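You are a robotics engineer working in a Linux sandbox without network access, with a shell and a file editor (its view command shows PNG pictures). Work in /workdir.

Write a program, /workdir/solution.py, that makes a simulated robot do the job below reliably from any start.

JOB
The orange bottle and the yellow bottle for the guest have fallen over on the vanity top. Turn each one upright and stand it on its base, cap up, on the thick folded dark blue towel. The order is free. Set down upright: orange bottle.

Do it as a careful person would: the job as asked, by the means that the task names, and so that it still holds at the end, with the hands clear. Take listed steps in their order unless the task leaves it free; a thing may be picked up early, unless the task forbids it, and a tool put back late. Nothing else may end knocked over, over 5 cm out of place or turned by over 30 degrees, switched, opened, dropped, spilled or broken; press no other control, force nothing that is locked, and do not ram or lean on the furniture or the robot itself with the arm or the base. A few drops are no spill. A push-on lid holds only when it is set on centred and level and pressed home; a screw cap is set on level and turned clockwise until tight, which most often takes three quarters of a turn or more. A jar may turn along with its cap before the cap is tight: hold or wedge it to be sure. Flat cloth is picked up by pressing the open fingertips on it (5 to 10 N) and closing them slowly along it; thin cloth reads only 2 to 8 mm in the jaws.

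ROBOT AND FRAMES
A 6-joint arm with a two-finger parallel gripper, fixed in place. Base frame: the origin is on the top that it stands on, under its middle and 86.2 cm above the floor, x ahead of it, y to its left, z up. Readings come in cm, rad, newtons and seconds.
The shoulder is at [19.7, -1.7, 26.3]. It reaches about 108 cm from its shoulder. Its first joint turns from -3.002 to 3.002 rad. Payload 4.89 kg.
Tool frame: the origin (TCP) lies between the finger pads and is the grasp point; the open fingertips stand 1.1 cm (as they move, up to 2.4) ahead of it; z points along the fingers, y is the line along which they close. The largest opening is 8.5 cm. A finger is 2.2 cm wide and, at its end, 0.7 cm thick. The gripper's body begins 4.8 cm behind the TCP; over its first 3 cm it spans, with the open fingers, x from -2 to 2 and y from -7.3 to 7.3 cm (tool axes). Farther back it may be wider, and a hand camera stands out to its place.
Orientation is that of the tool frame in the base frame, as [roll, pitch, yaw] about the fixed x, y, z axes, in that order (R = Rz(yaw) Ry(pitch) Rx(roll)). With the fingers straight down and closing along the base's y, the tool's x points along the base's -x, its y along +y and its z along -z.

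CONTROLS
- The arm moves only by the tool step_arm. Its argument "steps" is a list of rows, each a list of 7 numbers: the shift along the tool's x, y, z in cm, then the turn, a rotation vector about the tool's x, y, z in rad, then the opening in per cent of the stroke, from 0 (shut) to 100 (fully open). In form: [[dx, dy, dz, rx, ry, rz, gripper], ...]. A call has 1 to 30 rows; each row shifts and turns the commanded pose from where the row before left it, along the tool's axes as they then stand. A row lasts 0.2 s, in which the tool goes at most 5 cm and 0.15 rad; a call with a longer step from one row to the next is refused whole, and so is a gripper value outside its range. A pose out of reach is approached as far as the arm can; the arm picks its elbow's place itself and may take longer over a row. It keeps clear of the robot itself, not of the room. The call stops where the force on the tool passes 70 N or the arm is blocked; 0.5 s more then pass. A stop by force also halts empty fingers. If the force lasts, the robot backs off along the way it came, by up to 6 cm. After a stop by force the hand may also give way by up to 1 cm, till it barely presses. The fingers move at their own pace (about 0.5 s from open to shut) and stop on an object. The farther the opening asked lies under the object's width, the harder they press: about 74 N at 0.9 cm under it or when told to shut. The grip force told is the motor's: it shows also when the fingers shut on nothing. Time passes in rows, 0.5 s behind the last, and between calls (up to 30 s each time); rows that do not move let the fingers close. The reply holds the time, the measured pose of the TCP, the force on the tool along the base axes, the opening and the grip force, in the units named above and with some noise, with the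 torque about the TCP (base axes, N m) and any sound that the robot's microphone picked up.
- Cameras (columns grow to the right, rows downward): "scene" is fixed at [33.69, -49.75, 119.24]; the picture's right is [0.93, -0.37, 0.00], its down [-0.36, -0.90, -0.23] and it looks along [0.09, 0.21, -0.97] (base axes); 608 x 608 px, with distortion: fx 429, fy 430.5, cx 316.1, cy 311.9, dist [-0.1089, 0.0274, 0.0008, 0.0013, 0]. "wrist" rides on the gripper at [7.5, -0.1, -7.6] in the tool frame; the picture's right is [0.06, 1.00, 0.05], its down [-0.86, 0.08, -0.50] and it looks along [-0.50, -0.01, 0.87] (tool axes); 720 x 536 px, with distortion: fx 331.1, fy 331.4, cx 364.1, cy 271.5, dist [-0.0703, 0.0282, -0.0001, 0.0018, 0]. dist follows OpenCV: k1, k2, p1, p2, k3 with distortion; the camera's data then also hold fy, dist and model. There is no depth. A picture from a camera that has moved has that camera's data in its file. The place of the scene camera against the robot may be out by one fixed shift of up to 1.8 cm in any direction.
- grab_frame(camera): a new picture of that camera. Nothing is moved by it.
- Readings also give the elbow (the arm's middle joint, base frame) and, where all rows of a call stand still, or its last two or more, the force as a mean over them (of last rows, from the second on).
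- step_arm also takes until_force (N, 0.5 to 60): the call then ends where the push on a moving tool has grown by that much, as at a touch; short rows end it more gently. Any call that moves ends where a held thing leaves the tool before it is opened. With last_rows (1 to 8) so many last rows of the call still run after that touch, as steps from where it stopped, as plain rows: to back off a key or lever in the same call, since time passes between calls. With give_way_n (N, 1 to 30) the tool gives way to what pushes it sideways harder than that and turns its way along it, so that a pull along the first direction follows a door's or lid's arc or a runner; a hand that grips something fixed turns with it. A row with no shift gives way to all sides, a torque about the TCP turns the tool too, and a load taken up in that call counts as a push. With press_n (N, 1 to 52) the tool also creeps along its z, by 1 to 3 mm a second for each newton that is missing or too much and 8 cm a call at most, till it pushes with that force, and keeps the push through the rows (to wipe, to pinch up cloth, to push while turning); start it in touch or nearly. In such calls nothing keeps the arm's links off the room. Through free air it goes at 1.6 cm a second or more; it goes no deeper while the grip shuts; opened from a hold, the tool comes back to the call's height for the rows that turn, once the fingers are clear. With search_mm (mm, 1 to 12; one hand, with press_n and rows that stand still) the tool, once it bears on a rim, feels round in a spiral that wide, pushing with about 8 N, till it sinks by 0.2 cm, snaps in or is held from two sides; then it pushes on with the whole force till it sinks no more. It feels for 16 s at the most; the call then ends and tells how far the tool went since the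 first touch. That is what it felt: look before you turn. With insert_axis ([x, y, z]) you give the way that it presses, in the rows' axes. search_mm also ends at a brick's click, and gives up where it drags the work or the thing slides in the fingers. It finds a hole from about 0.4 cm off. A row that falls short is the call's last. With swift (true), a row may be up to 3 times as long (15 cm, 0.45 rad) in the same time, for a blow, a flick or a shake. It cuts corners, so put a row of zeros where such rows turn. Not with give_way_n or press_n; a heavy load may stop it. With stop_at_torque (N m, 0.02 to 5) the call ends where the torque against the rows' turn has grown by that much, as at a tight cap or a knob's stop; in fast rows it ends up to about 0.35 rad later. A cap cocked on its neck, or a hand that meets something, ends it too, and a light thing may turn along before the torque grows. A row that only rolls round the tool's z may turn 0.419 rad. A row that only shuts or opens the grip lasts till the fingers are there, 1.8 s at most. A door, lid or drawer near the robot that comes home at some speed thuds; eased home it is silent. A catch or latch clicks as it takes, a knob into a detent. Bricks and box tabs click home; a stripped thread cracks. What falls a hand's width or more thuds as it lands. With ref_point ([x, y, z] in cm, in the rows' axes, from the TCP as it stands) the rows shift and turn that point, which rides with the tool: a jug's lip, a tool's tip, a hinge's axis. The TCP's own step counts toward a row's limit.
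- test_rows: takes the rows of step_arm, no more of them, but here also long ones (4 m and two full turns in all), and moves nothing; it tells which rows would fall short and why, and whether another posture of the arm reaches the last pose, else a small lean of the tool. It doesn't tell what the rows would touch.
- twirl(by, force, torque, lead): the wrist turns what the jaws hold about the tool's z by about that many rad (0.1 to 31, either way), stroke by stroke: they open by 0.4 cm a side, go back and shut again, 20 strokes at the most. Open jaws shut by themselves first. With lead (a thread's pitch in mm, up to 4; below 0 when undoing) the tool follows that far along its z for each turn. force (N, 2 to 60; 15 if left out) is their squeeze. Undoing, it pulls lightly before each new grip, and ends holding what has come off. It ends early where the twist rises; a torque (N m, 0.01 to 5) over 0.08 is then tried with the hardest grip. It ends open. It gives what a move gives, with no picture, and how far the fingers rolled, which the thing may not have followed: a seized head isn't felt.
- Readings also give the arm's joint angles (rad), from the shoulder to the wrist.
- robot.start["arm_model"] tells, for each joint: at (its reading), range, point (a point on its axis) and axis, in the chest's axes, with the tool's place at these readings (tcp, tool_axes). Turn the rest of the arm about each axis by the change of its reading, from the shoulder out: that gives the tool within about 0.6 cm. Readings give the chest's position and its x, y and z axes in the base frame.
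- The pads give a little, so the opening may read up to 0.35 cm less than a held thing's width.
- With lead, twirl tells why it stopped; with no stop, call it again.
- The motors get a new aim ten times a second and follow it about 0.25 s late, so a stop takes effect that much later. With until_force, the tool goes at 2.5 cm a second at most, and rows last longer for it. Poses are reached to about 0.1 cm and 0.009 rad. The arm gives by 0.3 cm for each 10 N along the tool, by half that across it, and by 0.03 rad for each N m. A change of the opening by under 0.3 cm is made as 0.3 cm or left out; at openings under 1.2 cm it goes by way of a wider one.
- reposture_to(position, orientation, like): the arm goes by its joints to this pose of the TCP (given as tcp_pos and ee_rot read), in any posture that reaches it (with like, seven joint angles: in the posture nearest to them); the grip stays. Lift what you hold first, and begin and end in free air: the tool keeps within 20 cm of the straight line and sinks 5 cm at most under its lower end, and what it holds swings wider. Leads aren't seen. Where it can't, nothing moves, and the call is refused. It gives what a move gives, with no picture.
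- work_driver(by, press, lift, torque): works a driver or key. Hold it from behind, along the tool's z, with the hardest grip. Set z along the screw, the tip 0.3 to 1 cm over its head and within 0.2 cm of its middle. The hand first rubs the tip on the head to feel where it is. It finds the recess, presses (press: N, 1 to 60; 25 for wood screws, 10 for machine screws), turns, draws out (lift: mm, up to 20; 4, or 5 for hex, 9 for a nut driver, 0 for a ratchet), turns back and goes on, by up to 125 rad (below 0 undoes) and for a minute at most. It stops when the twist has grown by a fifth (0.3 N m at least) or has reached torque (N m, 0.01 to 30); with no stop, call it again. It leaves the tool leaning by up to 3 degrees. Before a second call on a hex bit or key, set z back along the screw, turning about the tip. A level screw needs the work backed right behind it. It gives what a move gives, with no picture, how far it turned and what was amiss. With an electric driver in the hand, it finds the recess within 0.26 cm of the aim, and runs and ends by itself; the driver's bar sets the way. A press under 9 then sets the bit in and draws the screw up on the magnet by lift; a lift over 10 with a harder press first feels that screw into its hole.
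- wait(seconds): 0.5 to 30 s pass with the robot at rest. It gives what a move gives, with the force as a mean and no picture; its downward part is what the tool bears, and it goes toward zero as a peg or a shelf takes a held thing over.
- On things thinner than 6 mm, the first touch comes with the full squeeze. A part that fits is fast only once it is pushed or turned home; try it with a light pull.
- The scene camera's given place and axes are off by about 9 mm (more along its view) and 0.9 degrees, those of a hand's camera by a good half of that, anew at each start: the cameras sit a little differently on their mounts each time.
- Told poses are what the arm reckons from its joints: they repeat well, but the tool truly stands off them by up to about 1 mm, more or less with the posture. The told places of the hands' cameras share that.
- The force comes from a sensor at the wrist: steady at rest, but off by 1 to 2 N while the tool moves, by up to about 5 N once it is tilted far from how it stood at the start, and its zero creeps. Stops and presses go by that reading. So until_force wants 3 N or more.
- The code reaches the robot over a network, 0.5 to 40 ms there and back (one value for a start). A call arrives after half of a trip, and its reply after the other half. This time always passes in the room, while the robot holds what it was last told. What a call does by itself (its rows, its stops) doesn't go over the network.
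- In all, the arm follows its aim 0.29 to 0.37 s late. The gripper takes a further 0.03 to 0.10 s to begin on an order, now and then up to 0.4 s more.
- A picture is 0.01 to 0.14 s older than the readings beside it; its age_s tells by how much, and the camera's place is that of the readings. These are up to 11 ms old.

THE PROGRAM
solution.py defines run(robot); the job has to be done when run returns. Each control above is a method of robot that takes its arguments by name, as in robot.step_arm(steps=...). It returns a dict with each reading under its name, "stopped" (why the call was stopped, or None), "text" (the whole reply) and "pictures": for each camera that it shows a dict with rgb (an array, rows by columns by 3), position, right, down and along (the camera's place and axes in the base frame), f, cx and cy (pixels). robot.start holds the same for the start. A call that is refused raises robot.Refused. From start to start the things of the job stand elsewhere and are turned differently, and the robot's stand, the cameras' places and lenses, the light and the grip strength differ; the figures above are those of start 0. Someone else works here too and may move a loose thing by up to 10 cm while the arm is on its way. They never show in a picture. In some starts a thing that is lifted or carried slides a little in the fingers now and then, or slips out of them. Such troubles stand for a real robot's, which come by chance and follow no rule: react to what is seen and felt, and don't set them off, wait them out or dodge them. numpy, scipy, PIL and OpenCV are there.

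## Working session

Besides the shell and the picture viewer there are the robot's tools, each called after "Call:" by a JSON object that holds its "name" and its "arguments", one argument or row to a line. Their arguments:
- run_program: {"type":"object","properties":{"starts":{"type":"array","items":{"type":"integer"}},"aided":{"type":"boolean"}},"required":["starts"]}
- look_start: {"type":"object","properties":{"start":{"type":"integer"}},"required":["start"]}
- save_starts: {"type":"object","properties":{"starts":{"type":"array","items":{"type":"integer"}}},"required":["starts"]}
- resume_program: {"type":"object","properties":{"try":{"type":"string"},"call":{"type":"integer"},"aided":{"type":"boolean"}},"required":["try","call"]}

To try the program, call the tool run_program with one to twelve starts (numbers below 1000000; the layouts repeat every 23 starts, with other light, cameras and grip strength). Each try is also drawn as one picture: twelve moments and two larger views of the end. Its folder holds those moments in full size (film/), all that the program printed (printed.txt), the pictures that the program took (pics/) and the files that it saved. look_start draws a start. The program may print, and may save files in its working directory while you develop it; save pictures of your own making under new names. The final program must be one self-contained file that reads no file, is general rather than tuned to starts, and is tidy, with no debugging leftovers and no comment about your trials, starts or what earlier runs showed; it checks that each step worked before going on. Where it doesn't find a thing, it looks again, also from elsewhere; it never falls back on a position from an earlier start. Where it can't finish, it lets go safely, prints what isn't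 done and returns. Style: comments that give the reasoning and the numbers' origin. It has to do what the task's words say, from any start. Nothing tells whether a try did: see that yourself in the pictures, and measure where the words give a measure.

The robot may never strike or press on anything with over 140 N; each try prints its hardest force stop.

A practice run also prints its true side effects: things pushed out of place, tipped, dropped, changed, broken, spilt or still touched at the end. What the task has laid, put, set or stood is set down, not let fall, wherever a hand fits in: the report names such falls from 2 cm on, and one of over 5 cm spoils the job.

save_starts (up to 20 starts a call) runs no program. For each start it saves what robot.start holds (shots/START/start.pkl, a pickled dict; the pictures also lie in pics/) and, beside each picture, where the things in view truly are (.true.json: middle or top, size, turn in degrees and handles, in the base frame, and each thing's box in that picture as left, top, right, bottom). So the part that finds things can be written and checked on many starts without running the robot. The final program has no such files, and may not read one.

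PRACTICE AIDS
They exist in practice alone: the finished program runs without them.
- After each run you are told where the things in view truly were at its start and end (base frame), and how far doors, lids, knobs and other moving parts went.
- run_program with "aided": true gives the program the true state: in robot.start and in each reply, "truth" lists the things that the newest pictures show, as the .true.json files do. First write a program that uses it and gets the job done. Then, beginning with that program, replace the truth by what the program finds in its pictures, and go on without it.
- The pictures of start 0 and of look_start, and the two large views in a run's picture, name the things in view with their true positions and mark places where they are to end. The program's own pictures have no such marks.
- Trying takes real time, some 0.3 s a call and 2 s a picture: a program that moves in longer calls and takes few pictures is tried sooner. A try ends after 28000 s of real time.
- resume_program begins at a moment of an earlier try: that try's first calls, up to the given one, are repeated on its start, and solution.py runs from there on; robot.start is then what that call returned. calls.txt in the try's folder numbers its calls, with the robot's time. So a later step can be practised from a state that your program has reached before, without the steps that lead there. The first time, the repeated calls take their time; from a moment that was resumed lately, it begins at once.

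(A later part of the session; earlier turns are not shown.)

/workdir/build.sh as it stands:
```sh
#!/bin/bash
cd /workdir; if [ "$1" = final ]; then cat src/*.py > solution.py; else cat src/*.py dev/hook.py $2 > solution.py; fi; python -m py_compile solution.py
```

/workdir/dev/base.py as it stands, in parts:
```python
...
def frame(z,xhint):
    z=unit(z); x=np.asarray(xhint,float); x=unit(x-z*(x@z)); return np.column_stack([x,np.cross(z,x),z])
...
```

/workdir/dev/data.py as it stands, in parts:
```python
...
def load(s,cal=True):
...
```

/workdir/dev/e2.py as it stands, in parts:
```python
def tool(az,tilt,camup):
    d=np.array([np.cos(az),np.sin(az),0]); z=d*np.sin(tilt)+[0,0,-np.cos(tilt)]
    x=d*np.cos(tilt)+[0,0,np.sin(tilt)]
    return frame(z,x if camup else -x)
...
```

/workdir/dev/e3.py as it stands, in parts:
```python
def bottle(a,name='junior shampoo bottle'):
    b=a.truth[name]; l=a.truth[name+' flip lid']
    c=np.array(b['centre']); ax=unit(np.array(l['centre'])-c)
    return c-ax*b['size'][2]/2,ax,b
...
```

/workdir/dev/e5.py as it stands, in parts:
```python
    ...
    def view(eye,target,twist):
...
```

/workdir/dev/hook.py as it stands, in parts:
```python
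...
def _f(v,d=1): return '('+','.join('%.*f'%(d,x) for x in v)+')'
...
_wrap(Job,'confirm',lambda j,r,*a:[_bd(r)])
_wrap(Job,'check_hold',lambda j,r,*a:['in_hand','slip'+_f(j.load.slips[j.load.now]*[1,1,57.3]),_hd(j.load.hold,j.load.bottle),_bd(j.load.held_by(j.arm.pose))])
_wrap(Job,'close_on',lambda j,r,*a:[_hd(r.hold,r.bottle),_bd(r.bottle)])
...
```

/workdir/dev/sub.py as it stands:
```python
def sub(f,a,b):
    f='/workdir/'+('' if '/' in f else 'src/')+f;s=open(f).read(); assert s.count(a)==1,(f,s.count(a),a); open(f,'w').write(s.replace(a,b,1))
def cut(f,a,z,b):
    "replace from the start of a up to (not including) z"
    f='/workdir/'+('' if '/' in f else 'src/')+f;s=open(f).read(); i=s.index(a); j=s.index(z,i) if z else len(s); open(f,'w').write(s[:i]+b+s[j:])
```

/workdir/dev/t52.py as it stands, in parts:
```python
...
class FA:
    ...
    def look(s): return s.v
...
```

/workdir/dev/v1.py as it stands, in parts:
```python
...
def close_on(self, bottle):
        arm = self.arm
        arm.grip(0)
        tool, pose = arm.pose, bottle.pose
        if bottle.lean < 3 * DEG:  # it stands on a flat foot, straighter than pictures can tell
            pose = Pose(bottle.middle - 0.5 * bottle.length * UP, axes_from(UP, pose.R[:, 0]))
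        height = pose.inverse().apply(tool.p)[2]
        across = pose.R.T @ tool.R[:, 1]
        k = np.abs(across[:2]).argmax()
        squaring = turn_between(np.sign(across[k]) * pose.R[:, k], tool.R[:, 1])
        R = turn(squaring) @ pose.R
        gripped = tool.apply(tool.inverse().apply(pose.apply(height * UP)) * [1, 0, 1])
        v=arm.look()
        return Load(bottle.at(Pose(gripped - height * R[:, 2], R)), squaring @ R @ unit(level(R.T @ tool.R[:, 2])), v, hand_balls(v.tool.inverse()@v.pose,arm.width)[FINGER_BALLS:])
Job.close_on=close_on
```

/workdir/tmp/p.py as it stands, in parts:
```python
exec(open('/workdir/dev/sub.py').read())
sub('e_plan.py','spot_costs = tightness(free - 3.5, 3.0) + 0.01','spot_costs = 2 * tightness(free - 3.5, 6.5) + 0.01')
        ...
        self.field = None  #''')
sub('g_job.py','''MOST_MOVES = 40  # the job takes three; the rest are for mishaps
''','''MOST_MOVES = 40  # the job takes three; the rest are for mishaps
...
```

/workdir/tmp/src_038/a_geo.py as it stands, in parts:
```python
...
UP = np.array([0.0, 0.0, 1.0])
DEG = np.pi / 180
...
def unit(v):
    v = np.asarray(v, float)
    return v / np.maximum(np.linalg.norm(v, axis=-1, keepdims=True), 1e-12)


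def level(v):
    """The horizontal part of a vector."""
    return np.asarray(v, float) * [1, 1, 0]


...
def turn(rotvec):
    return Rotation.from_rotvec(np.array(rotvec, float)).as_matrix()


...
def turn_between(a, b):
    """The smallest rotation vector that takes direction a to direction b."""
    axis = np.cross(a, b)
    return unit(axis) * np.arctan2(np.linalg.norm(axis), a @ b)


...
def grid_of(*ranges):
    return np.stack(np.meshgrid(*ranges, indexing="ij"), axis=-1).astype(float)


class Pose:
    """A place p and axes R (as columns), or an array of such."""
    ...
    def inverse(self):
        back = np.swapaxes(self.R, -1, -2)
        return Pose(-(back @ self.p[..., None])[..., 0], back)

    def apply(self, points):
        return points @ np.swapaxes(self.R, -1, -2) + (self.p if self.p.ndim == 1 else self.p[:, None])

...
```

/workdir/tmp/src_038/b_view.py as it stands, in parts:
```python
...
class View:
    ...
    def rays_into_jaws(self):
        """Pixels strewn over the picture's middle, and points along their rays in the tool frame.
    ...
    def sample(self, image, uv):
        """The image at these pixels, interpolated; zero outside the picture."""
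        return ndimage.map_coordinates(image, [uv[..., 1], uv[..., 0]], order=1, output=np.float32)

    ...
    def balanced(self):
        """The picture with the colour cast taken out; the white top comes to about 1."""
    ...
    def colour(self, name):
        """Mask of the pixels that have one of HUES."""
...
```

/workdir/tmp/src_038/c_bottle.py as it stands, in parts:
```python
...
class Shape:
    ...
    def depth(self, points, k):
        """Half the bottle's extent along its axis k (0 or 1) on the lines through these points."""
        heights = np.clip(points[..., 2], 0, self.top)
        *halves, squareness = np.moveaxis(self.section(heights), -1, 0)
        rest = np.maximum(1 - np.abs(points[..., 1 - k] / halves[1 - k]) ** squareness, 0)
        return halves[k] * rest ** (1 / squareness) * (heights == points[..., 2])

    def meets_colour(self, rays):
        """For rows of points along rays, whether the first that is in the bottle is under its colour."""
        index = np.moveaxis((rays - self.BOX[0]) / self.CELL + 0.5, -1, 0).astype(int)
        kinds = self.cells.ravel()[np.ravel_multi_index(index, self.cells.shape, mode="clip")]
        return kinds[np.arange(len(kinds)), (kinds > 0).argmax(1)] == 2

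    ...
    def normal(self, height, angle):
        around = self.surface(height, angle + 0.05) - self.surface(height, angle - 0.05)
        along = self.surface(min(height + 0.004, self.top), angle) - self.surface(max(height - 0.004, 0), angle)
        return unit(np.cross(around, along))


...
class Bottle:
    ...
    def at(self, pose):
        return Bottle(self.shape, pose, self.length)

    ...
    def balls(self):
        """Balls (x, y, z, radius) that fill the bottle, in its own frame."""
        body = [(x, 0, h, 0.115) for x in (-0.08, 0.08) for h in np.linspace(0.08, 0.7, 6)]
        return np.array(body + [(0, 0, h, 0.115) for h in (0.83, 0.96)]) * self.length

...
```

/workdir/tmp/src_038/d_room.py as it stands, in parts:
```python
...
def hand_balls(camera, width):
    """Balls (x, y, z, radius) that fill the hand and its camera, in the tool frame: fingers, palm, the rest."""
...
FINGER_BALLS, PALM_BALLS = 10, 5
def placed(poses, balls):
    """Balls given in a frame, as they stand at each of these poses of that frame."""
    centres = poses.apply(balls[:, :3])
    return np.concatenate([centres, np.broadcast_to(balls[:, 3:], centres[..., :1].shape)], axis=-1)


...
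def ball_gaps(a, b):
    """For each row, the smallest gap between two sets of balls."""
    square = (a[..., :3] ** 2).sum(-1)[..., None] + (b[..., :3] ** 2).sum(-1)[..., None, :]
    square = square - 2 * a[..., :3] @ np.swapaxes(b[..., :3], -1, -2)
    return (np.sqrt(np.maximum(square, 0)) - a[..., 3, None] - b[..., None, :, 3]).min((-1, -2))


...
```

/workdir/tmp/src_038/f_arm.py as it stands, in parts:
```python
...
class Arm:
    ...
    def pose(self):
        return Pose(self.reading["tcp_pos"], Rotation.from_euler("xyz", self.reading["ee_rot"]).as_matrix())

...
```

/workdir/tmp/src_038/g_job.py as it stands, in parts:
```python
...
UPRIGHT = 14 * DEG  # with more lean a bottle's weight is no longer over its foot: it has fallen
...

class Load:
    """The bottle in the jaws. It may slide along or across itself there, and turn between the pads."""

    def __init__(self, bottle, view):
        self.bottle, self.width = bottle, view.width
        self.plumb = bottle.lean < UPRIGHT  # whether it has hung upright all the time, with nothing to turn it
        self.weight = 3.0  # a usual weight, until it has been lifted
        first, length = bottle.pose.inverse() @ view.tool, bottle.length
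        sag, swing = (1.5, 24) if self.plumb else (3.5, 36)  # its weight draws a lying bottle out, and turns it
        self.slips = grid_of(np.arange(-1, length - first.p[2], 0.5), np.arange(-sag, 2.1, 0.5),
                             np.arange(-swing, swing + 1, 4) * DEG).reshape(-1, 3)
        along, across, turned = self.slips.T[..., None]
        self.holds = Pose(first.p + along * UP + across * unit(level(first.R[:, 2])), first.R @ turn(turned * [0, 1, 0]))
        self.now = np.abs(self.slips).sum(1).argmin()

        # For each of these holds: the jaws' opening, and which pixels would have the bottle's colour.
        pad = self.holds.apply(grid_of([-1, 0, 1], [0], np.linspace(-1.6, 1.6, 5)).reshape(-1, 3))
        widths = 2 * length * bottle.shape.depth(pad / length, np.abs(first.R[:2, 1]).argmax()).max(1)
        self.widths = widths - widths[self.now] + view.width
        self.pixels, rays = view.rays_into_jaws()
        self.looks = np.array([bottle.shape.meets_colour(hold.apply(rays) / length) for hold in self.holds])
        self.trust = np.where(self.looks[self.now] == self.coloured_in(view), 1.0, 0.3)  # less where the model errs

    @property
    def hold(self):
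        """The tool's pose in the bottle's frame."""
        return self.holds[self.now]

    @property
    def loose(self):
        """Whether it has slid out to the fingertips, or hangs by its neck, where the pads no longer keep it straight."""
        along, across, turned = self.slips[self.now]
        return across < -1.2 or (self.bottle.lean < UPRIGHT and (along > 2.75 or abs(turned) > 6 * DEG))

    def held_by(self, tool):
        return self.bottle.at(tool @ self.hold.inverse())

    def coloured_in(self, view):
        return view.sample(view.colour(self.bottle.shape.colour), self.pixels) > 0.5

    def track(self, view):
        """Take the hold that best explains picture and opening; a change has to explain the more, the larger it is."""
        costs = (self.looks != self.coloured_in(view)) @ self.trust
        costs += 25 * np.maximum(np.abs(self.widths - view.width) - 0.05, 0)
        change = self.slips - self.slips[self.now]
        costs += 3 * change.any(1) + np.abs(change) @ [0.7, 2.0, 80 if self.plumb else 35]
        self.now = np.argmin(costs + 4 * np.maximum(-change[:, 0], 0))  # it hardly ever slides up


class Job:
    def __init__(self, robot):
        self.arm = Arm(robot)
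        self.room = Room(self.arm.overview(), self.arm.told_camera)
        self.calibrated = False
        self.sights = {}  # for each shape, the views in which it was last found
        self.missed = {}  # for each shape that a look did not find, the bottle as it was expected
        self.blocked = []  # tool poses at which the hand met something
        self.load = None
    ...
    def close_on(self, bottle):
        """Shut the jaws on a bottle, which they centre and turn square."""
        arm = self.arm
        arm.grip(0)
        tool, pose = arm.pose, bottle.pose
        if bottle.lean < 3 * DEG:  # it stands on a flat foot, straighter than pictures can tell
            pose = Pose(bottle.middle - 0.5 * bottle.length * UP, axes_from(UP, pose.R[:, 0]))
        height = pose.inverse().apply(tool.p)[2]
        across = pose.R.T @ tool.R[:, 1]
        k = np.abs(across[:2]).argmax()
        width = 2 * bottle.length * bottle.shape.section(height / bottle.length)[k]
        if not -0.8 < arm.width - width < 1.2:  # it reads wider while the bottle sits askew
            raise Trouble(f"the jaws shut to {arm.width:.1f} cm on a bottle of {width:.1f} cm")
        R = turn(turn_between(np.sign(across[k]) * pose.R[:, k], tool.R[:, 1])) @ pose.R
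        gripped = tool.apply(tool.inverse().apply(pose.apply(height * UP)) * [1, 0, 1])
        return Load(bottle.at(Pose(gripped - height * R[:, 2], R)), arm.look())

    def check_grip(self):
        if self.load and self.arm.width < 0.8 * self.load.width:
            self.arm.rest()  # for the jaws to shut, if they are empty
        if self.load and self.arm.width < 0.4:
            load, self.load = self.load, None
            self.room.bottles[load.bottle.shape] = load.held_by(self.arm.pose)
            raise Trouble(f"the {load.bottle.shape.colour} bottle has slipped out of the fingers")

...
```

```bash
cd /workdir && cat src/c_bottle.py
```

```text
# ----------------------------------------------------------------- bottles

class Shape:
    """A flattened bottle of unit length (foot to the flip lid's seam): z is its axis, x its wide side.

    profile: rows of height, half width, half thickness and squareness of the
    section (2 is an ellipse). labels: for the +y and the -y face, the lower
    and upper end of the white label and the part of the width that it covers.
    """

    BOX, CELL = np.array([(-0.21, -0.13, -0.02), (0.21, 0.13, 1.08)]), 0.005  # a box round it, cut into cells

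    def __init__(self, colour, usual_length, profile, labels, coloured_up_to):
        self.colour, self.usual_length = colour, usual_length
        profile = np.array(profile)
        self.section = PchipInterpolator(profile[:, 0], profile[:, 1:])
        self.top = profile[-1, 0]
        heights = np.unique(np.concatenate([profile[:, 0], np.arange(0.05, self.top, 0.025)]).round(3))
        angles = np.linspace(0, 2 * np.pi, 48, endpoint=False)
        self.rings = np.array([self.surface(h, angles) for h in heights])
        self.normals = np.array([self.normal(h, angles) for h in heights])
        # The rims are listed twice, the second time with the normal of the end face.
        self.rings = np.concatenate([self.rings[:1], self.rings, self.rings[-1:]])
        self.normals = np.concatenate([0 * self.normals[:1] - UP, self.normals, 0 * self.normals[:1] + UP])
        x, y, z = np.moveaxis(self.rings, 2, 0)
        self.coloured = z <= coloured_up_to
        borders = []
        for face, (low, high, part) in zip((1, -1), labels):
            self.coloured &= ~((y * face > 0) & (z > low) & (z < high) & (np.abs(x) < part * x.max(1, keepdims=True)))
            edge = np.arccos(part ** (self.section(0.3)[2] / 2))
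            borders += [(h, face * a, face * way, 0) for h in np.arange(low + 0.03, high - 0.02, 0.04)
                        for a, way in ((edge, 1), (np.pi - edge, -1))]
            borders += [(high, face * a, 0, -1) for a in np.linspace(edge + 0.2, np.pi - edge - 0.2, 9)]
        # Points where label or cap begin: place, surface normal, and the way out of the colour.
        borders = [(self.surface(h, a), self.normal(h, a),
                    unit(self.surface(h + 0.01 * dh, a + 0.01 * da) - self.surface(h, a))) for h, a, da, dh in borders]
        if coloured_up_to < self.top:
            borders += [(self.surface(0.92, a), heading(a), UP) for a in angles]
        self.borders = np.array(borders)
        self.coarse_skin, self.fine_skin = self.skin(13, 12), self.skin(42, 48)
        cells = grid_of(*[np.arange(low, high, self.CELL) for low, high in zip(*self.BOX)])
        filled = np.abs(cells[..., 1]) < self.depth(cells, 1)
        self.cells = filled.astype(np.int8)  # 0 outside, 1 under label or white cap, 2 under the colour
        self.cells[filled] += self.coloured_near(cells[filled])

    def coloured_near(self, points):
        return self.coloured.ravel()[cKDTree(self.rings.reshape(-1, 3)).query(points)[1]]

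    def depth(self, points, k):
        """Half the bottle's extent along its axis k (0 or 1) on the lines through these points."""
        heights = np.clip(points[..., 2], 0, self.top)
        *halves, squareness = np.moveaxis(self.section(heights), -1, 0)
        rest = np.maximum(1 - np.abs(points[..., 1 - k] / halves[1 - k]) ** squareness, 0)
        return halves[k] * rest ** (1 / squareness) * (heights == points[..., 2])

    def meets_colour(self, rays):
        """For rows of points along rays, whether the first that is in the bottle is under its colour."""
        index = np.moveaxis((rays - self.BOX[0]) / self.CELL + 0.5, -1, 0).astype(int)
        kinds = self.cells.ravel()[np.ravel_multi_index(index, self.cells.shape, mode="clip")]
        return kinds[np.arange(len(kinds)), (kinds > 0).argmax(1)] == 2

    def skin(self, rows, columns):
        """The coloured patches of the surface: their places, and normals as long as their areas."""
        angles = np.linspace(0, 2 * np.pi, columns, endpoint=False)
        corners = np.array([self.surface(h, angles) for h in np.linspace(0, self.top, rows + 1)])
        corners = np.concatenate([corners[:1] * UP, corners, corners[-1:] * UP])
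        beside = np.roll(corners, -1, 1)
        places = (corners[:-1] + corners[1:] + beside[:-1] + beside[1:]).reshape(-1, 3) / 4
        areas = np.cross(beside[1:] - corners[:-1], corners[1:] - beside[:-1]).reshape(-1, 3) / 2
        coloured = self.coloured_near(places)
        return places[coloured], areas[coloured]

    def surface(self, height, angle):
        a, b, squareness = self.section(height)
        c, s = np.cos(angle), np.sin(angle)
        return np.stack([a * np.sign(c) * np.abs(c) ** (2 / squareness),
                         b * np.sign(s) * np.abs(s) ** (2 / squareness), height + 0 * c], axis=-1)

    def normal(self, height, angle):
        around = self.surface(height, angle + 0.05) - self.surface(height, angle - 0.05)
        along = self.surface(min(height + 0.004, self.top), angle) - self.surface(max(height - 0.004, 0), angle)
        return unit(np.cross(around, along))


# Proportions measured from calibrated pictures of the two bottles. Their size is fitted anew each time.
ORANGE = Shape("orange", 18.0,
               [(0.0, 0.180, 0.107, 2.55), (0.02, 0.188, 0.112, 2.55), (0.15, 0.192, 0.115, 2.55),
                (0.38, 0.178, 0.109, 2.55), (0.62, 0.193, 0.116, 2.55), (0.70, 0.185, 0.111, 2.55),
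                (0.80, 0.137, 0.096, 2.35), (0.90, 0.096, 0.097, 2.0), (0.915, 0.098, 0.098, 2.0),
                (0.92, 0.110, 0.110, 2.0), (1.05, 0.110, 0.110, 2.0)],
               labels=[(0.27, 0.60, 0.91), (0.11, 0.537, 0.86)], coloured_up_to=0.913)
YELLOW = Shape("yellow", 20.0,
               [(0.0, 0.186, 0.105, 2.5), (0.02, 0.192, 0.110, 2.5), (0.38, 0.194, 0.113, 2.5),
                (0.68, 0.193, 0.112, 2.5), (0.75, 0.183, 0.103, 2.5), (0.82, 0.137, 0.091, 2.3),
                (0.90, 0.093, 0.094, 2.0), (0.915, 0.101, 0.101, 2.0),
                (0.92, 0.103, 0.103, 2.0), (1.046, 0.103, 0.103, 2.0)],
               labels=[(0.09, 0.63, 0.90), (0.11, 0.573, 0.845)], coloured_up_to=1.1)

LOOSE = [3, 3, 3, 0.4, 0.4, 0.4]  # how far off a rough guess may be; see Bottle.fitted
NEAR = [1, 1, 0.5, 0.1, 0.1, 0.2, 0.01]  # and one from a moment ago
FINE = (0.7, 0.5, 0.4, 0.3, 0.3)  # how far from the outline a good guess looks for edges, round by round
GOOD_MATCH = 0.55  # the bottles mostly reach 0.75 and more
FAIR_MATCH = 0.45  # enough where a bottle is expected, though it be shaded or partly hidden


class Bottle:
    """A shape at a pose (origin in the middle of its foot), with a length."""

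    def __init__(self, shape, pose, length):
        self.shape, self.pose, self.length = shape, pose, length

    @property
    def axis(self):
        return self.pose.R[:, 2]

    @property
    def lean(self):
        return np.arccos(np.clip(self.axis[2], -1, 1))

    @property
    def middle(self):
        return self.on_axis(0.5)

    def on_axis(self, height):
        return self.pose.p + self.axis * height * self.length

    def at(self, pose):
        return Bottle(self.shape, pose, self.length)

    def points(self):
        return self.pose.apply(self.shape.rings * self.length)

    def balls(self):
        """Balls (x, y, z, radius) that fill the bottle, in its own frame."""
        body = [(x, 0, h, 0.115) for x in (-0.08, 0.08) for h in np.linspace(0.08, 0.7, 6)]
        return np.array(body + [(0, 0, h, 0.115) for h in (0.83, 0.96)]) * self.length

    def gap_to(self, other):
        """How far foot or cap are from those of another pose of this bottle."""
        return max(np.linalg.norm(self.on_axis(h) - other.on_axis(h)) for h in (0, 1))

    def silhouette(self, view, margin=0.0):
        """Mask of the pixels that the bottle covers, grown by a margin."""
        uv, depth = view.project(self.pose.apply(self.shape.rings * self.length + margin * self.shape.normals))
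        mask = np.zeros(view.clear.shape, np.uint8)
        for k in np.nonzero(np.minimum(depth[1:].max(1), depth[:-1].max(1)) > 0.5)[0]:
            cv2.fillConvexPoly(mask, cv2.convexHull(uv[k:k + 2][depth[k:k + 2] > 0.5].round().astype(np.int32)), 1)
        return mask

    def outline(self, view):
        """Points where the colour should end in a view, with the outward direction in the picture."""
        shape, points = self.shape, self.points()
        normals = shape.normals @ self.pose.R.T
        facing = (normals * unit(view.pose.p - points)).sum(2)
        places, ways = [], []
        for along in (0, 1):  # the contour runs where the surface turns away from the camera
            ahead = [np.roll(a, -1, along) for a in (facing, points, normals, shape.coloured)]
            crossed = (facing * ahead[0] < 0) & shape.coloured & ahead[3]
            crossed[-1] = False
            part = (facing[crossed] / (facing[crossed] - ahead[0][crossed]))[:, None]
            places.append(points[crossed] * (1 - part) + ahead[1][crossed] * part)
            ways.append(normals[crossed] * (1 - part) + ahead[2][crossed] * part)
        contour = sum(map(len, places))
        border = self.pose.apply(shape.borders[:, 0] * self.length)
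        shown = ((shape.borders[:, 1] @ self.pose.R.T) * unit(view.pose.p - border)).sum(1) > 0
        places = np.concatenate(places + [border[shown]])
        ways = np.concatenate(ways + [shape.borders[shown, 2] @ self.pose.R.T])
        uv, depth = view.project(places)
        outward = unit(view.project(places + 0.01 * ways)[0] - uv)
        hidden = (view.sample(self.silhouette(view), uv + 2.5 * outward) > 0.5) & (np.arange(len(uv)) < contour)
        # A strip of colour under 5 pixels wide, as beside a label, is lost in the blur.
        apart = uv[None] - uv[:, None]
        inward, sideways = -(apart * outward[:, None]).sum(2), (apart * outward[:, None, ::-1]) @ [1, -1]
        spacing = 0.03 * self.length * view.K[0, 0] / np.maximum(depth, 1)[:, None]
        thin = ((outward @ outward.T < -0.5) & (np.abs(inward) < 5) & (np.abs(sideways) < spacing)).any(1)
        keep = view.shows(uv + 3 * outward, depth) & view.shows(uv - 3 * outward, depth) & ~hidden & ~thin
        return places[keep], uv[keep], depth[keep], outward[keep]

    def misses(self, view, reach):
        """The outline, and how many pixels outward of it the colour really ends (NaN: not within reach cm)."""
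        places, uv, depth, outward = self.outline(view)
        span = np.clip(reach * view.K[0, 0] / depth, 2.0, 90.0)
        steps = np.linspace(-1, 1, 31) * span[:, None]
        along = uv[:, None] + steps[..., None] * outward[:, None]
        colour = view.sample(view.colour(self.shape.colour), along) - 0.5
        ends = (colour[:, :-1] > 0) & (colour[:, 1:] <= 0) & view.shows(along[:, 1:], depth[:, None])
        k = np.where(ends, np.abs(steps[:, :-1] + steps[:, 1:]), np.inf).argmin(1)
        rows = np.arange(len(k))
        inside, outside = colour[rows, k], colour[rows, k + 1]
        miss = steps[rows, k] + inside / np.maximum(inside - outside, 1e-6) * span / 15
        return places, uv, depth, outward, np.where(ends.any(1), miss, np.nan)

    def match(self, views, within=0.25):
        """The part of the outline that these views confirm."""
        found = [hit for view in views for hit in np.isfinite(self.misses(view, within)[-1])]
        return sum(found) / (len(found) + 5)

    def overlap(self, views):
        return overlaps(self.shape.colour, self.shape.fine_skin,
                        self.middle[None], self.pose.R[None], np.array([self.length]), views)[0]

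    def fitted(self, views, spread, reaches=(1.5, 1.0, 1.0) + FINE):
        """The pose and length near these that best fit the outline to the views.

        spread tells how far off they may be: shift, turn and the length's relative error.
        """
        trust = np.diag(1 / np.array(spread))
        bottle = self
        for reach in reaches:
            drift = np.concatenate([bottle.middle - self.middle, turn_vector(bottle.pose.R @ self.pose.R.T),
                                    [np.log(bottle.length / self.length)]])
            rows, values = [trust], [-trust @ drift]
            for view in views:
                places, uv, depth, outward, miss = bottle.misses(view, reach)
                # A point's shift along this direction is what moves the outline outward.
                flat = view.local_rays(uv)[:, :2]
                across = np.column_stack([outward, -(outward * flat).sum(1)]) @ view.pose.R.T
                pixel = depth / view.K[0, 0]
                error = 2 * np.hypot(0.7 * pixel, 0.04)  # doubled, as neighbours err alike
                weight = 1 / error / np.sqrt(1 + (miss * pixel / np.maximum(0.3 * reach, pixel)) ** 2)
                arm = places - bottle.middle
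                found = np.isfinite(miss)
                rows.append((np.column_stack([across, np.cross(arm, across), (arm * across).sum(1)])
                             * weight[:, None])[found])
                values.append((miss * pixel * weight)[found])
            step = np.linalg.lstsq(np.concatenate(rows), np.concatenate(values), rcond=None)[0]
            R, length = turn(step[3:6]) @ bottle.pose.R, bottle.length * np.exp(np.clip(step[6], -0.2, 0.2))
            bottle = Bottle(self.shape, Pose(bottle.middle + step[:3], R).backed(length / 2), length)
        return bottle

    def confirmed(self, views):
        """This bottle as the views show it, or None if it is not about where it was."""
        seen = self.fitted(views, NEAR)
        return seen if seen.gap_to(self) < 2.0 and seen.match(views) > FAIR_MATCH else None

    def traced(self, view, reach=0.4):
        """This bottle, outlined by just the edges that this view shows, so that even a small move of it is seen."""
        _, uv, depth, outward, miss = self.misses(view, reach)
        places = view.pose.apply(view.local_rays(uv + miss[:, None] * outward) * depth[:, None])
        marks = np.stack([(places - self.pose.p) / self.length, unit(view.pose.p - places),
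                          outward @ view.pose.R.T[:2]], axis=1)
        shape = copy.copy(self.shape)
        shape.coloured, shape.borders = np.zeros_like(shape.coloured), marks[np.isfinite(miss)] @ self.pose.R
        return Bottle(shape, self.pose, self.length)


def overlaps(colour, skin, middles, axes, lengths, views):
    """For many guessed bottles: how much of their colour the views confirm, less what they deny (cm2 a view)."""
    places, areas = skin
    points = middles[:, None] + (places - 0.5 * UP) @ axes.transpose(0, 2, 1) * lengths[:, None, None]
    areas = areas @ axes.transpose(0, 2, 1) * lengths[:, None, None] ** 2
    total = np.zeros(len(middles))
    for view in views:
        uv, _ = view.project(points)
        vote = view.sample((2 * view.colour(colour).astype(np.int8) - 1) * view.clear, uv)
        total += (vote * np.maximum((areas * unit(view.pose.p - points)).sum(2), 0)).sum(1)
    return total / len(views)


def colour_clumps(colour, views, grid):
    """The largest clumps of grid points that have this colour in most of the views showing them."""
    shown, coloured = np.zeros(grid.shape[:3]), np.zeros(grid.shape[:3])
    for view in views:
        uv, depth = view.project(grid)
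        shows = view.shows(uv, depth)
        shown += shows
        coloured += shows * view.sample(cv2.dilate(view.colour(colour), np.ones((5, 5), np.uint8)), uv)
    clumps, count = ndimage.label((coloured > 1.5) & (coloured > 0.7 * shown), np.ones((3, 3, 3)))
    weights = ndimage.sum(coloured ** 2, clumps, np.arange(1, count + 1))
    return [grid[clumps == k + 1] for k in np.argsort(-weights)[:5]]


def nearest_views(views, place, count):
    seeing = [view for view in views if view.shows(*view.project(place[None]))[0]]
    return sorted(seeing, key=lambda view: np.linalg.norm(view.pose.p - place))[:count]


def guess_bottle(shape, clump, views, lean, sizes):
    """A rough guess at a bottle with about this lean: many random poses, the best of which are varied ever less."""
    random, count = np.random.default_rng(0), 3000 if lean else 1500
    angles = random.uniform(0, 2 * np.pi, (count, 3))
    angles[:, 1] = random.normal(lean, 0.25 if lean else 0.08, count)
    axes = Rotation.from_euler("ZYZ", angles).as_matrix()
    lengths = random.uniform(*sizes, count)
    middles = random.choice(clump, count) + axes[:, :, 2] * (random.uniform(-0.4, 0.5, count) * lengths)[:, None]
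    for spread in (1.2, 1.0, 0.8, 0.6, 0.4, 0.3):
        best = np.repeat(np.argsort(-overlaps(shape.colour, shape.coarse_skin, middles, axes, lengths, views))[:30], 20)
        noise = random.normal(0, spread, (len(best), 7)) * [0.7, 0.7, 1.2, *[0.12 if lean else 0.04] * 2, 0.4, 0.6]
        noise[::20] = 0
        middles, axes = middles[best] + noise[:, :3], axes[best] @ turn(noise[:, 3:6])
        lengths = np.clip(lengths[best] + noise[:, 6], *sizes)
    k = overlaps(shape.colour, shape.coarse_skin, middles, axes, lengths, views).argmax()
    return Bottle(shape, Pose(middles[k], axes[k]).backed(0.5 * lengths[k]), lengths[k])


def credible(bottle, views):
    """Whether a bottle could rest like this, and shows as much colour as a real one does from above (cm2)."""
    return bottle.lean < 110 * DEG and bottle.overlap(views) > (5 if bottle.lean < 20 * DEG else 20)


def find_bottle(shape, views, grid, length=None):
    """The bottle of this shape (and length, if that is known) that the views show among the grid's points, or None."""
    sizes = np.multiply((0.97, 1.03), length) if length else np.multiply((0.83, 1.17), shape.usual_length)
    found = []
    for clump, lean in itertools.product(colour_clumps(shape.colour, views, grid), (0, np.pi / 2)):
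        near = nearest_views(views, clump.mean(0), 4)
        guess = len(near) > 1 and guess_bottle(shape, clump, near, lean, sizes)
        if not guess or guess.overlap(near) < (12 if lean else 3):
            continue
        # A bottle looks much the same end for end or rolled over, so each of these is fitted too.
        fits = [guess.at(Pose(guess.middle, guess.pose.R @ turn([flip, 0, 0]) @ turn(roll * UP)).backed(guess.length / 2))
                for flip in {0, 2 * lean} for roll in np.arange(6) * np.pi / 3]
        for keep, reaches in ((3, (2.0, 1.5, 1.0, 0.7)), (1, (1.5, 1.0, 1.0) + FINE)):
            fits = [fit.fitted(near, LOOSE + [0.01 if length else 0.1], reaches) for fit in fits]
            fits = sorted(fits, key=lambda fit: -fit.overlap(near) * fit.match(near))[:keep]
        best, match = fits[0], fits[0].match(near)
        if 0.95 * sizes[0] < best.length < 1.05 * sizes[1] and match > GOOD_MATCH and credible(best, near):
            found.append((match * best.overlap(near), best))
    return max(found, key=lambda entry: entry[0])[1] if found else None
```

```bash
cd /workdir && cat src/d_room.py; cat dev/ew.py; cat dev/f.sh
```

```text
# -------------------------------------------------------------------- room

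def find_vanity(scene):
    """The vanity's frame (origin on the front edge, y toward the mirror) and the side to which its top runs on.

    The front edge is a long straight step in brightness that has the robot just
    behind it, white top on that side, and plain darker floor on the other.
    """
    grey = np.log(np.maximum(scene.balanced().min(2), 0.1))
    slopes = [cv2.Sobel(cv2.blur(grey, (3, 3)), cv2.CV_32F, 1 - k, k, scale=1 / 8) for k in (0, 1)]
    white = ((grey > -0.45) & scene.clear).view(np.uint8)
    plain = ((cv2.dilate(np.hypot(*slopes), np.ones((15, 15))) < 0.06) & (grey < -0.2) & scene.clear).view(np.uint8)
    offsets = np.arange(-35, 0, 0.25)
    lines = grid_of(np.arange(20, 115, 1.5), offsets, [0])[:, :, 0]  # nearer than 20, the robot hides the edge
    strip = grid_of(np.arange(30, 105, 3), np.arange(2, 35, 3), [0]).reshape(-1, 3)
    best = -1, None, None
    for angle, side in itertools.product(np.arange(0, 360, 0.5) * DEG, (1, -1)):
        frame = Pose(level(HUB), turn(UP * angle))
        uv, _ = scene.project(frame.apply(lines * [side, 1, 1]))
        along = side * unit(uv[-1] - uv[0])
        gx, gy = (scene.sample(slope, uv) for slope in slopes)
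        rise, askew = gx * along[:, 1] - gy * along[:, 0], np.abs(gx * along[:, 0] + gy * along[:, 1])
        hits = ndimage.minimum_filter1d(np.clip(rise - 6 * askew, 0, 0.02), 2, axis=0).sum(0)
        frame = frame.shifted(frame.R[:, 1] * offsets[hits.argmax()])
        behind, before = (scene.project(frame.apply(strip * [side, way, 1]))[0] for way in (1, -1))
        floor = (scene.sample(plain, before).sum() + 5) / (scene.sample(scene.clear.view(np.uint8), before).sum() + 10)
        score = hits.max() * scene.sample(white, behind).mean() * (0.3 + floor)
        if score > best[0]:
            best = score, frame, side
    return best[1:]


class Towel:
    """The folded towel: pose (origin in the middle of its top, x along it), half sizes and its blue's saturation."""

    THICKNESS = 5.5  # as measured by touch; a bottle sinks in by about half of that

    def __init__(self, pose, half, blue):
        self.pose, self.half, self.blue = pose, np.asarray(half), blue

    def inside(self, points):
        """How far these points are inside the towel's rim, seen from above."""
        return (self.half - np.abs(self.pose.inverse().apply(points)[..., :2])).min(-1)


def from_above(views, cells, measure):
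    """What measure(view) shows at these cells, going mostly by the views from right above them."""
    total, weight = np.zeros(cells.shape[:2]), np.full(cells.shape[:2], 1e-30)
    for view in views:
        uv, depth = view.project(cells)
        steep = view.shows(uv, depth) * unit(view.pose.p - cells)[..., 2] ** 20
        total += steep * view.sample(measure(view), uv)
        weight += steep
    return (total / weight).astype(np.float32)


def find_towel(views, cells):
    """The towel among these 0.5 cm cells at half its height, or None: the only broad patch of deep blue.

    The brush is narrow, and the face cloth is paler and cut up by white stripes.
    """
    blue = from_above(views, cells, View.blueness)
    broad = cv2.erode(cv2.blur(blue, (5, 5)), cv2.getStructuringElement(cv2.MORPH_ELLIPSE, (15, 15)), borderValue=0)
    core = np.unravel_index(broad.argmax(), broad.shape)
    if broad[core] < 0.4:
        return None
    patches, _ = ndimage.label(ndimage.binary_opening(blue > 0.8 * broad[core], np.ones((7, 7))))
    towel = cells[patches == patches[core]]
    middle, size, angle = cv2.minAreaRect(towel[:, :2].astype(np.float32))
    if size[0] < size[1]:
        size, angle = size[::-1], angle + 90
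    if not (14 < size[0] < 31 and 12 < size[1] < 22):  # it measures about 24 by 17, less what the robot's plate hides
        return None
    top = Pose([*middle, towel[0, 2] + Towel.THICKNESS / 2], turn(UP * angle * DEG))
    return Towel(top, np.array(size) / 2, broad[core])


def hand_balls(camera, width):
    """Balls (x, y, z, radius) that fill the hand and its camera, in the tool frame: fingers, palm, the rest."""
    inner, tip = width / 2, finger_tip(width)
    balls = [(x, sign * (inner + 0.45), tip - back, 0.5)
             for x in (-0.6, 0.6) for sign in (1, -1) for back in (0.45, 2.2)]
    balls += [(0, sign * (inner + 1.3), tip - 4.8, 1.4) for sign in (1, -1)]
    balls += [(0, y * (4.3 + width / 8.5), -6.6, 2.1) for y in (-1, -0.5, 0, 0.5, 1)]
    balls += [(0, 0, z, 4.0) for z in (-10.3, -14.0)]
    balls += [(-4.4, y, z, 1.5) for y in (-0.8, 0.8) for z in (-9.6, -11.6)]  # the cable box
    body = camera.backed(2.2).p
    return np.array(balls + [(*body, 2.2), (5.2, 0, body[2] - 0.5, 1.8)])


FINGER_BALLS, PALM_BALLS = 10, 5


def placed(poses, balls):
    """Balls given in a frame, as they stand at each of these poses of that frame."""
    centres = poses.apply(balls[:, :3])
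    return np.concatenate([centres, np.broadcast_to(balls[:, 3:], centres[..., :1].shape)], axis=-1)


def arm_balls(q):
    """Balls that fill the arm at rows of joint angles: shoulder and upper arm, elbow and forearm, wrist."""
    side, elbow, cuff, wrist, R = skeleton(q)
    knuckle = cuff + WRIST_SIDE * side

    def chain(a, b, count, radius):
        centres = np.linspace(a, b, count, axis=1)
        return np.concatenate([centres, np.full_like(centres[..., :1], radius)], axis=2)

    upper = [chain(HUB + 0 * side, HUB + 14.5 * side, 3, 6.3), chain(HUB + 13.8 * side, elbow + 13.8 * side, 8, 5.3)]
    fore = [chain(elbow + 14.5 * side, elbow + 2 * side, 3, 6.3), chain(elbow, cuff, 9, 4.0)]
    hand = [chain(cuff - side, knuckle, 4, 4.4), chain(knuckle - 0.25 * (wrist - knuckle), wrist, 4, 4.4),
            chain(wrist - 2.5 * R[:, :, 2], wrist + 7 * R[:, :, 2], 3, 4.4)]
    return [np.concatenate(part, axis=1) for part in (upper, fore, hand)]


def ball_gaps(a, b):
    """For each row, the smallest gap between two sets of balls."""
    square = (a[..., :3] ** 2).sum(-1)[..., None] + (b[..., :3] ** 2).sum(-1)[..., None, :]
    square = square - 2 * a[..., :3] @ np.swapaxes(b[..., :3], -1, -2)
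    return (np.sqrt(np.maximum(square, 0)) - a[..., 3, None] - b[..., None, :, 3]).min((-1, -2))


def box_gaps(balls, low, high):
    """For each row, the smallest gap between a set of balls and a box."""
    beyond = np.maximum(np.subtract(low, balls[..., :3]), balls[..., :3] - high)
    return (np.linalg.norm(np.maximum(beyond, 0), axis=-1) + np.minimum(beyond.max(-1), 0) - balls[..., 3]).min(-1)


def tightness(gap, wanted):
    """0 with the wanted gap, 1 at a touch, and steeply more for an overlap."""
    return np.maximum(1 - gap / wanted, 0) ** 2 + 8 * np.maximum(-gap, 0)


class Room:
    """What is known of the vanity and the things on it."""

    MIRROR = 55.0  # the mirror cabinet begins no nearer than this behind the front edge
    # The robot's own stand, as boxes: the plate, the pole on it with the berth that the arm gives it, the arm's foot.
    STAND = [((-12.5, -21.3, 0), (15.3, 14, 10)), ((-12, -21, 0), (-4, -13.4, 150)), ((0, -6, 0), (12, 6, 22))]

    def __init__(self, scene, camera):
        self.vanity, self.side = find_vanity(scene)
        self.camera = camera
        self.table = 0.0
        self.towel = None
        self.bottles = {}
        self.points = np.zeros((0, 3))
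        self.dents = []  # where the first bottle has been stood on the towel
        self.field = None  # for each 1 cm cell, the distance to the nearest thing
        self.bare = np.zeros((0, 4))  # places on the bare top, each with its distance to the nearest thing or edge

    def at(self, points):
        """Places given as: along the top away from the robot, behind the front edge, above the base."""
        return self.vanity.apply(np.asarray(points, float) * [self.side, 1, 1])

    def local(self, points):
        return self.vanity.inverse().apply(points) * [self.side, 1, 1]

    def on_top(self, bottle):
        """Whether a bottle stands or lies on the hard top."""
        return bottle.middle[2] - self.table < (0.5 if bottle.lean < 45 * DEG else 0.2) * bottle.length + 1.2

    def sights_of(self, bottle, views):
        """The views nearest to a bottle, less what the other bottle hides of it."""
        def distance(thing, view):
            return np.linalg.norm(level(thing.middle - view.pose.p))

        return [view.without([other for other in self.bottles.values()
                              if other.shape is not bottle.shape and distance(other, view) < distance(bottle, view)])
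                for view in nearest_views(views, bottle.middle, 4)]

    def take_in(self, points):
        """Part a survey's surface points into the top and what stands on it."""
        low = points[np.abs(points[:, 2]) < 2.5, 2]
        if len(low):
            self.table = np.percentile(low, 25)  # the rest are on the face cloth and the cords
        points = points[points[:, 2] > self.table + 2]
        self.points = points[cKDTree(points).query_ball_point(points, 2.5, return_length=True) > 100]  # not stray matches

    def map(self):
        """Take the surface points that are neither towel nor bottle for the tops of things to keep clear of."""
        points = self.points
        if self.towel:
            points = points[(self.towel.inside(points) < -2) | (points[:, 2] > self.towel.pose.p[2] + 2.5)]
        for bottle in self.bottles.values():
            balls = placed(bottle.pose, bottle.balls())
            points = points[(cdist(points, balls[:, :3]) - balls[:, 3]).min(1) > 2.5]
        self.points = points
        self.corner, shape = np.array([-20, -10, 0]), (160, 80, 45)
        cells = np.round(self.local(points) - self.corner).astype(int)
        cells = cells[((cells >= 0) & (cells < shape)).all(1)]
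        self.tops = np.full(shape[:2], -1)
        np.maximum.at(self.tops, tuple(cells[:, :2].T), cells[:, 2])
        self.field = ndimage.distance_transform_edt(np.arange(shape[2]) > self.tops[..., None])

    def map_bare(self, views, cells):
        """Note which of these 0.5 cm cells on the top are bare, or will be once a bottle is lifted off them."""
        bare = from_above(views, cells, View.whiteness) > 0.6
        hidden = np.zeros_like(bare)
        for bottle in self.bottles.values():
            balls = placed(bottle.pose, bottle.balls())
            if self.on_top(bottle):
                hidden |= (np.linalg.norm(cells[..., None, :2] - balls[:, :2], axis=-1) - balls[:, 3]).min(-1) < 2
        # Under a bottle and in its shadow, the top is taken to be as it is next to that.
        bare = bare[tuple(ndimage.distance_transform_edt(hidden, return_indices=True)[1])]
        bare &= self.local(cells)[..., 1] > 2
        free = 0.5 * ndimage.distance_transform_edt(np.pad(bare, 1))[1:-1, 1:-1]
        spots = np.dstack([cells, free])[::4, ::4].reshape(-1, 4)
        elsewhere = cdist(self.bare[:, :3], spots[:, :3]).min(1) > 2
        self.bare = np.concatenate([self.bare[elsewhere], spots[spots[:, 3] > 4]])

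    def thing_gaps(self, balls):
        if self.field is None:  # unseen so far: anything may stand there, up to the height of a spray bottle
            return (balls[..., 2] - balls[..., 3]).min(-1) - 28
        cells = np.moveaxis(self.local(balls[..., :3]) - self.corner, -1, 0)
        return (ndimage.map_coordinates(self.field, cells, order=1, cval=20) - balls[..., 3]).min(-1)

    def crowding(self, q, width, bottle=None, hold=None):
        """How tight it is for the arm at rows of joint angles.

        The hand may touch the given bottle. With hold (the tool's pose in the bottle's frame) it carries it.
        """
        tools = poses_at(q)
        upper, fore, wrist = arm_balls(q)
        hand = placed(tools, hand_balls(self.camera, width))
        ends = hand
        if hold is not None:
            ends = np.concatenate([hand, placed(tools @ hold.inverse(), bottle.balls())], axis=1)
        moving = np.concatenate([ends, wrist, fore], axis=1)
        solid = np.concatenate([ends[:, FINGER_BALLS:], wrist], axis=1)
        local, radii = self.local(moving[..., :3]), moving[..., 3]
        gaps = [(self.thing_gaps(moving), 4.0),
                ((solid[..., 2] - solid[..., 3]).min(1) - self.table, 2.5),
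                ((self.MIRROR - local[..., 1] - radii).min(1) + 2, 4.0),
                ((local[..., 0] - radii).min(1) + 22, 4.0),  # a side wall may stand right behind the robot
                (np.min([box_gaps(moving, *box) for box in self.STAND], axis=0), 2.0),
                (ball_gaps(np.concatenate([ends, wrist], axis=1), upper), 3.0),
                (ball_gaps(ends, fore), 1.5)]
        for other in self.bottles.values():
            if bottle is None or other.shape is not bottle.shape:
                whole = np.concatenate([moving, upper], axis=1)
                gaps.append((ball_gaps(whole, placed(other.pose, other.balls())) - 0.5, 3.5))
        if self.towel:
            parts = np.concatenate([self.towel.pose.inverse().apply(moving[..., :3]), moving[..., 3:]], axis=2)
            gaps.append((box_gaps(parts, [*-self.towel.half, -20], [*self.towel.half, 0]), 5.5))
        return sum(tightness(*gap) for gap in gaps)
import sys,re
# very compact: true leans (wide,thin) at each trace, tilt changes, troubles
for d in sys.argv[1:]:
    out=[];last={}
    for l in open('runs/%s/log.txt'%d):
        t=l[:6].strip()
        if '    #' in l:
            cur={k:int(v) for k,v in re.findall(r' ([sj])(\d+)',l.split('q [')[1])}
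            ch=['%s%d'%('OY'[k=='j'],v) for k,v in cur.items() if abs(v-last.get(k,v))>=3 and not(v>80 and last[k]>80)]
            m=re.search(r'#(\d+) (\w+) (\d+).* w (\S+)',l)
            if ch: out.append('[#%s%s w%.1f %s]'%(m[1],m[2][0],float(m[4]),' '.join(ch)))
            if 'left the' in l: out.append('LEFT')
            last.update({k:v for k,v in cur.items() if k not in last or abs(v-last[k])>=3})
        elif '!!' in l:
            m=re.search(r"!! (\S+) (.*)",l)
            if m[1].startswith(('stand','look','surv','put')): out.append('!!%s %s'%(t,m[2][8:75]))
        elif 'follow_trace' in l or 'in_hand' in l:
            m=re.search(r'true(\S+)',l);s=re.search(r'slip(\S+)',l);s=s[1].replace('.0','') if s else '(0,0,0)';out.append((m[1] if m else '?')+('' if s=='(0,0,0)' else '~'+s))
        elif ' choose ' in l and 'cost' in l: out.append('\n %s '%t+re.sub(r'\s+',' ',l[l.index('cost')+5:]).split('yaw')[0])
        elif 'DONE' in l: out.append(l.split()[1]+' OK')
        elif ' look_round ' in l and 'table' in l: out.append('LOOK')
        elif l.strip()=='None': out.append('None')
        elif 'NOTE' in l: out.append(l[l.index('NOTE')+5:].strip())
    print('==',d,' '.join(out))
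#!/bin/bash
grep -v snap /workdir/runs/$1/log.txt | awk -v a=$2 -v b=$3 '$1+0>0{t=$1} t>=a && t<=b' | sed -E 's/q \[[^]]*\]//; s/ 0 \{.seconds.: ([0-9.]+)\}//; s/\{.until_force.: ([0-9]+)[0-9.]*\}/u\1/; s/step_arm/s/; s/, /,/g; s/ +/ /g' | cut -c1-${4:-170}
```

```bash
cd /workdir && cat > /tmp/e1.py <<'EOF'
exec(open('/workdir/dev/sub.py').read())
cut('g_job.py','class Load:','class Job:','''class Load:
    """The bottle in the jaws.

    slip tells how it sits there, against a square hold: slid along and across
    itself, turned between the pads, and askew to them.
    """

    def __init__(self, bottle, skew, view):
        self.bottle, self.width = bottle, view.width
        self.plumb = bottle.lean < UPRIGHT  # whether it has hung upright all the time, with nothing to turn it
        self.weight = 3.0  # a usual weight, until it has been lifted
        self.square = bottle.pose.inverse() @ view.tool
        self.hand = hand_balls(view.tool.inverse() @ view.pose, view.width)[FINGER_BALLS:]
        self.pixels, self.rays = view.rays_into_jaws()
        # The jaws have taken out some or all of the skew with which they met it.
        slips = np.outer(np.linspace(0, skew, 21), [0, 0, 0, 1])
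        self.slip = slips[np.argmin(self.wrong(slips, view).sum(1) + 40 * np.abs(slips[:, 3]))]
        self.trust = np.where(self.wrong(self.slip[None], view)[0] > 0, 0.3, 1.0)  # less where the model errs
        self.give = self.widths(self.slip[None])[0] - view.width

    def holds(self, slips):
        along, across, turned, skew = slips.T[..., None]
        inward = unit(level(self.square.R[:, 2]))
        return Pose(self.square.p + along * UP + across * inward,
                    turn(skew * inward) @ self.square.R @ turn(turned * [0, 1, 0]))

    @property
    def hold(self):
        """The tool's pose in the bottle's frame."""
        return self.holds(self.slip)

    @property
    def loose(self):
        """Whether it has slid out to the fingertips, or hangs by its neck, where the pads do not keep it straight."""
        along, across, turned, _ = self.slip
        return across < -1.2 or (self.bottle.lean < UPRIGHT and (along > 2.75 or abs(turned) > 6 * DEG))

    def held_by(self, tool):
        return self.bottle.at(tool @ self.hold.inverse())

    def widths(self, slips):
        """The jaws' opening for each slip; the pads are 2.2 wide."""
        shape, length, skew = self.bottle.shape, self.bottle.length, slips[:, 3]
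        pad = self.holds(slips).apply(grid_of([-1, 0, 1], [0], np.linspace(-1.6, 1.6, 5)).reshape(-1, 3))
        square = 2 * length * shape.depth(pad / length, np.abs(self.square.R[:2, 1]).argmax()).max(1)
        return square / np.cos(skew) + 2.2 * np.abs(skew)

    def wrong(self, slips, view):
        """For each slip and pixel, how far the picture denies it. Dark pixels tell nothing of the colour."""
        shape, length = self.bottle.shape, self.bottle.length
        coloured = view.sample(view.colour(shape.colour), self.pixels) > 0.5
        lit = np.interp(view.sample(view.balanced().max(2), self.pixels), (0.08, 0.2), (0, 1))
        looks = np.array([shape.meets_colour(hold.apply(self.rays) / length) for hold in self.holds(slips)])
        return (looks != coloured) * np.maximum(coloured, lit)

    def costs(self, slips, view):
        """How badly each slip explains picture and opening; a change has to explain the more, the larger it is."""
        change = slips - self.slip
        costs = self.wrong(slips, view) @ self.trust
        costs += 25 * np.maximum(np.abs(self.widths(slips) - self.give - view.width) - 0.05, 0)
        costs += 20 * np.maximum(-ball_gaps(placed(self.holds(slips), self.hand), self.bottle.balls()) - 0.3, 0)
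        costs += 3 * change.any(1) + np.abs(change) @ ([0.7, 2, 80, 80] if self.plumb else [0.7, 2, 28, 40])
        return costs + 4 * np.maximum(-change[:, 0], 0)  # it hardly ever slides up

    def track(self, view):
        """Find the slip that fits this view: many random ones, the best of which are varied ever less."""
        random = np.random.default_rng(0)
        slips = self.slip + random.normal(0, [0, 0.8, 0.06 if self.plumb else 0.25, 0.02], (500, 4))
        slips[:, 0] = random.random(500) ** 2 * (self.bottle.length - self.square.p[2])
        for spread in (1, 0.8, 0.6, 0.4, 0.3, 0.2):
            slips[-1] = self.slip
            slips = np.repeat(slips[np.argsort(self.costs(slips, view))[:15]], 12, 0)
            noise = random.normal(0, spread, slips.shape) * [0.5, 0.5, 0.07, 0.04]
            noise[::12] = 0
            slips += noise * (random.random(slips.shape) < 0.6)
        self.slip = slips[self.costs(slips, view).argmin()]


''')
cut('g_job.py','        R = turn(turn_between(np.sign(across[k])','    def check_grip','''        squaring = turn_between(np.sign(across[k]) * pose.R[:, k], tool.R[:, 1])
        R = turn(squaring) @ pose.R
        gripped = tool.apply(tool.inverse().apply(pose.apply(height * UP)) * [1, 0, 1])
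        skew = squaring @ R @ unit(level(R.T @ tool.R[:, 2]))
        return Load(bottle.at(Pose(gripped - height * R[:, 2], R)), skew, arm.look())

''')
sub('dev/hook.py',"_f(j.load.slips[j.load.now]*[1,1,57.3])","_f((j.load.slip*[1,1,57.3,57.3])[:3+(abs(j.load.slip[3])>.01)]+0)")
EOF
python /tmp/e1.py && ./build.sh dev && python dev/t52.py s | tail -12; cat dev/t45.py; ls runs | tail -8
```

```text
034_start13 38 tilt19.8 h0.675 s0.06 cam-1 (-0,-0,0.0) (0,-0,1.4)
034_start6 47 tilt9.7 h0.665 s-0.86 cam+1 (0,0,0.0) (0,0,1.0)
034_start6 121 tilt45.2 h0.672 s0.42 cam+1 (-0,-0,-0.0) (-2,-0,3.1)
034_start6 128 tilt44.9 h0.667 s0.36 cam+1 (-0,1,0.0) (0,-0,1.6)
034_start7 84 tilt24.9 h0.670 s-0.26 cam+1 (0,0,-0.0) (-1,0,-0.0) (-16,-0,0.5) (-16,-1,0.5)
036_start16 24 tilt24.1 h0.667 s0.46 cam+1 (-0,0,-0.0) (-0,1,0.3) (-21,-1,1.1) (-21,-1,1.2)
036_start16 36 tilt20.1 h0.667 s-0.38 cam+1 (0,0,0.0) (1,0,-2.6) (1,0,-2.6) (1,0,-2.6)
036_start7 37 tilt24.7 h0.670 s-0.38 cam+1 (-0,1,-0.0) (-1,1,-0.0) (-12,-0,0.3) (-13,-0,0.4)
037_start2 55 tilt4.9 h0.659 s-0.84 cam+1 (-0,-0,0.0) (-0,-0,0.4) (1,-3,1.3) (1,-2,1.2)
037_start21 31 tilt10.0 h0.661 s-0.48 cam+1 (0,-0,-0.0) (-4,-0,-0.5) (1,-1,1.8) (0,-1,1.8)
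038_start6 99 tilt9.8 h0.668 s-0.68 cam+1 (-0,1,0.0) (-0,-1,1.0)
112 mean [1.22 0.56 0.31 0.29] p90 [2.68 1.24 0.97 0.58] 252s
import sys,re,glob
# true leans (wide,thin): in hand at seat -> after look_round, for each stand_first / stand_second
for d in sys.argv[1:]:
  for f in sorted(glob.glob('runs/%s*/log.txt'%d)):
    L=open(f).read().split('\n');out=[];hand=''
    for i,l in enumerate(L):
        if 'in_hand' in l:
            m=re.search(r'true(\S+)',l);s=re.search(r'slip(\S+)',l);hand=(m[1] if m else '?')+('~'+s[1].replace('.0','') if s and s[1]!='(0.0,0.0,0.0)' else '')
        if ' choose ' in l and 'uv' in l: uv=re.sub(r'\s+',' ',l[l.index('uv')+3:].split(']')[0].strip('[ '))
        if re.search(r'stand_(first|second).*DONE',l):
            t=[re.search(r'true(\S+)( \d+)?',x) for x in L[i-2:i]];t=[(m[1] if m[1]!='tilt' else m[2]) if m else '?' for m in t]
            out.append(('1st[%s] %s>%s'%(uv,hand,t[0])) if 'first' in l else '2nd %s>Y%s O%s'%(hand,*t))
    print(f.split('/')[1][1:].replace('_start','/'),' | '.join(out))
037_start21
037_start22
038_start11
038_start2
038_start20
038_start21
038_start6
038_start8
```

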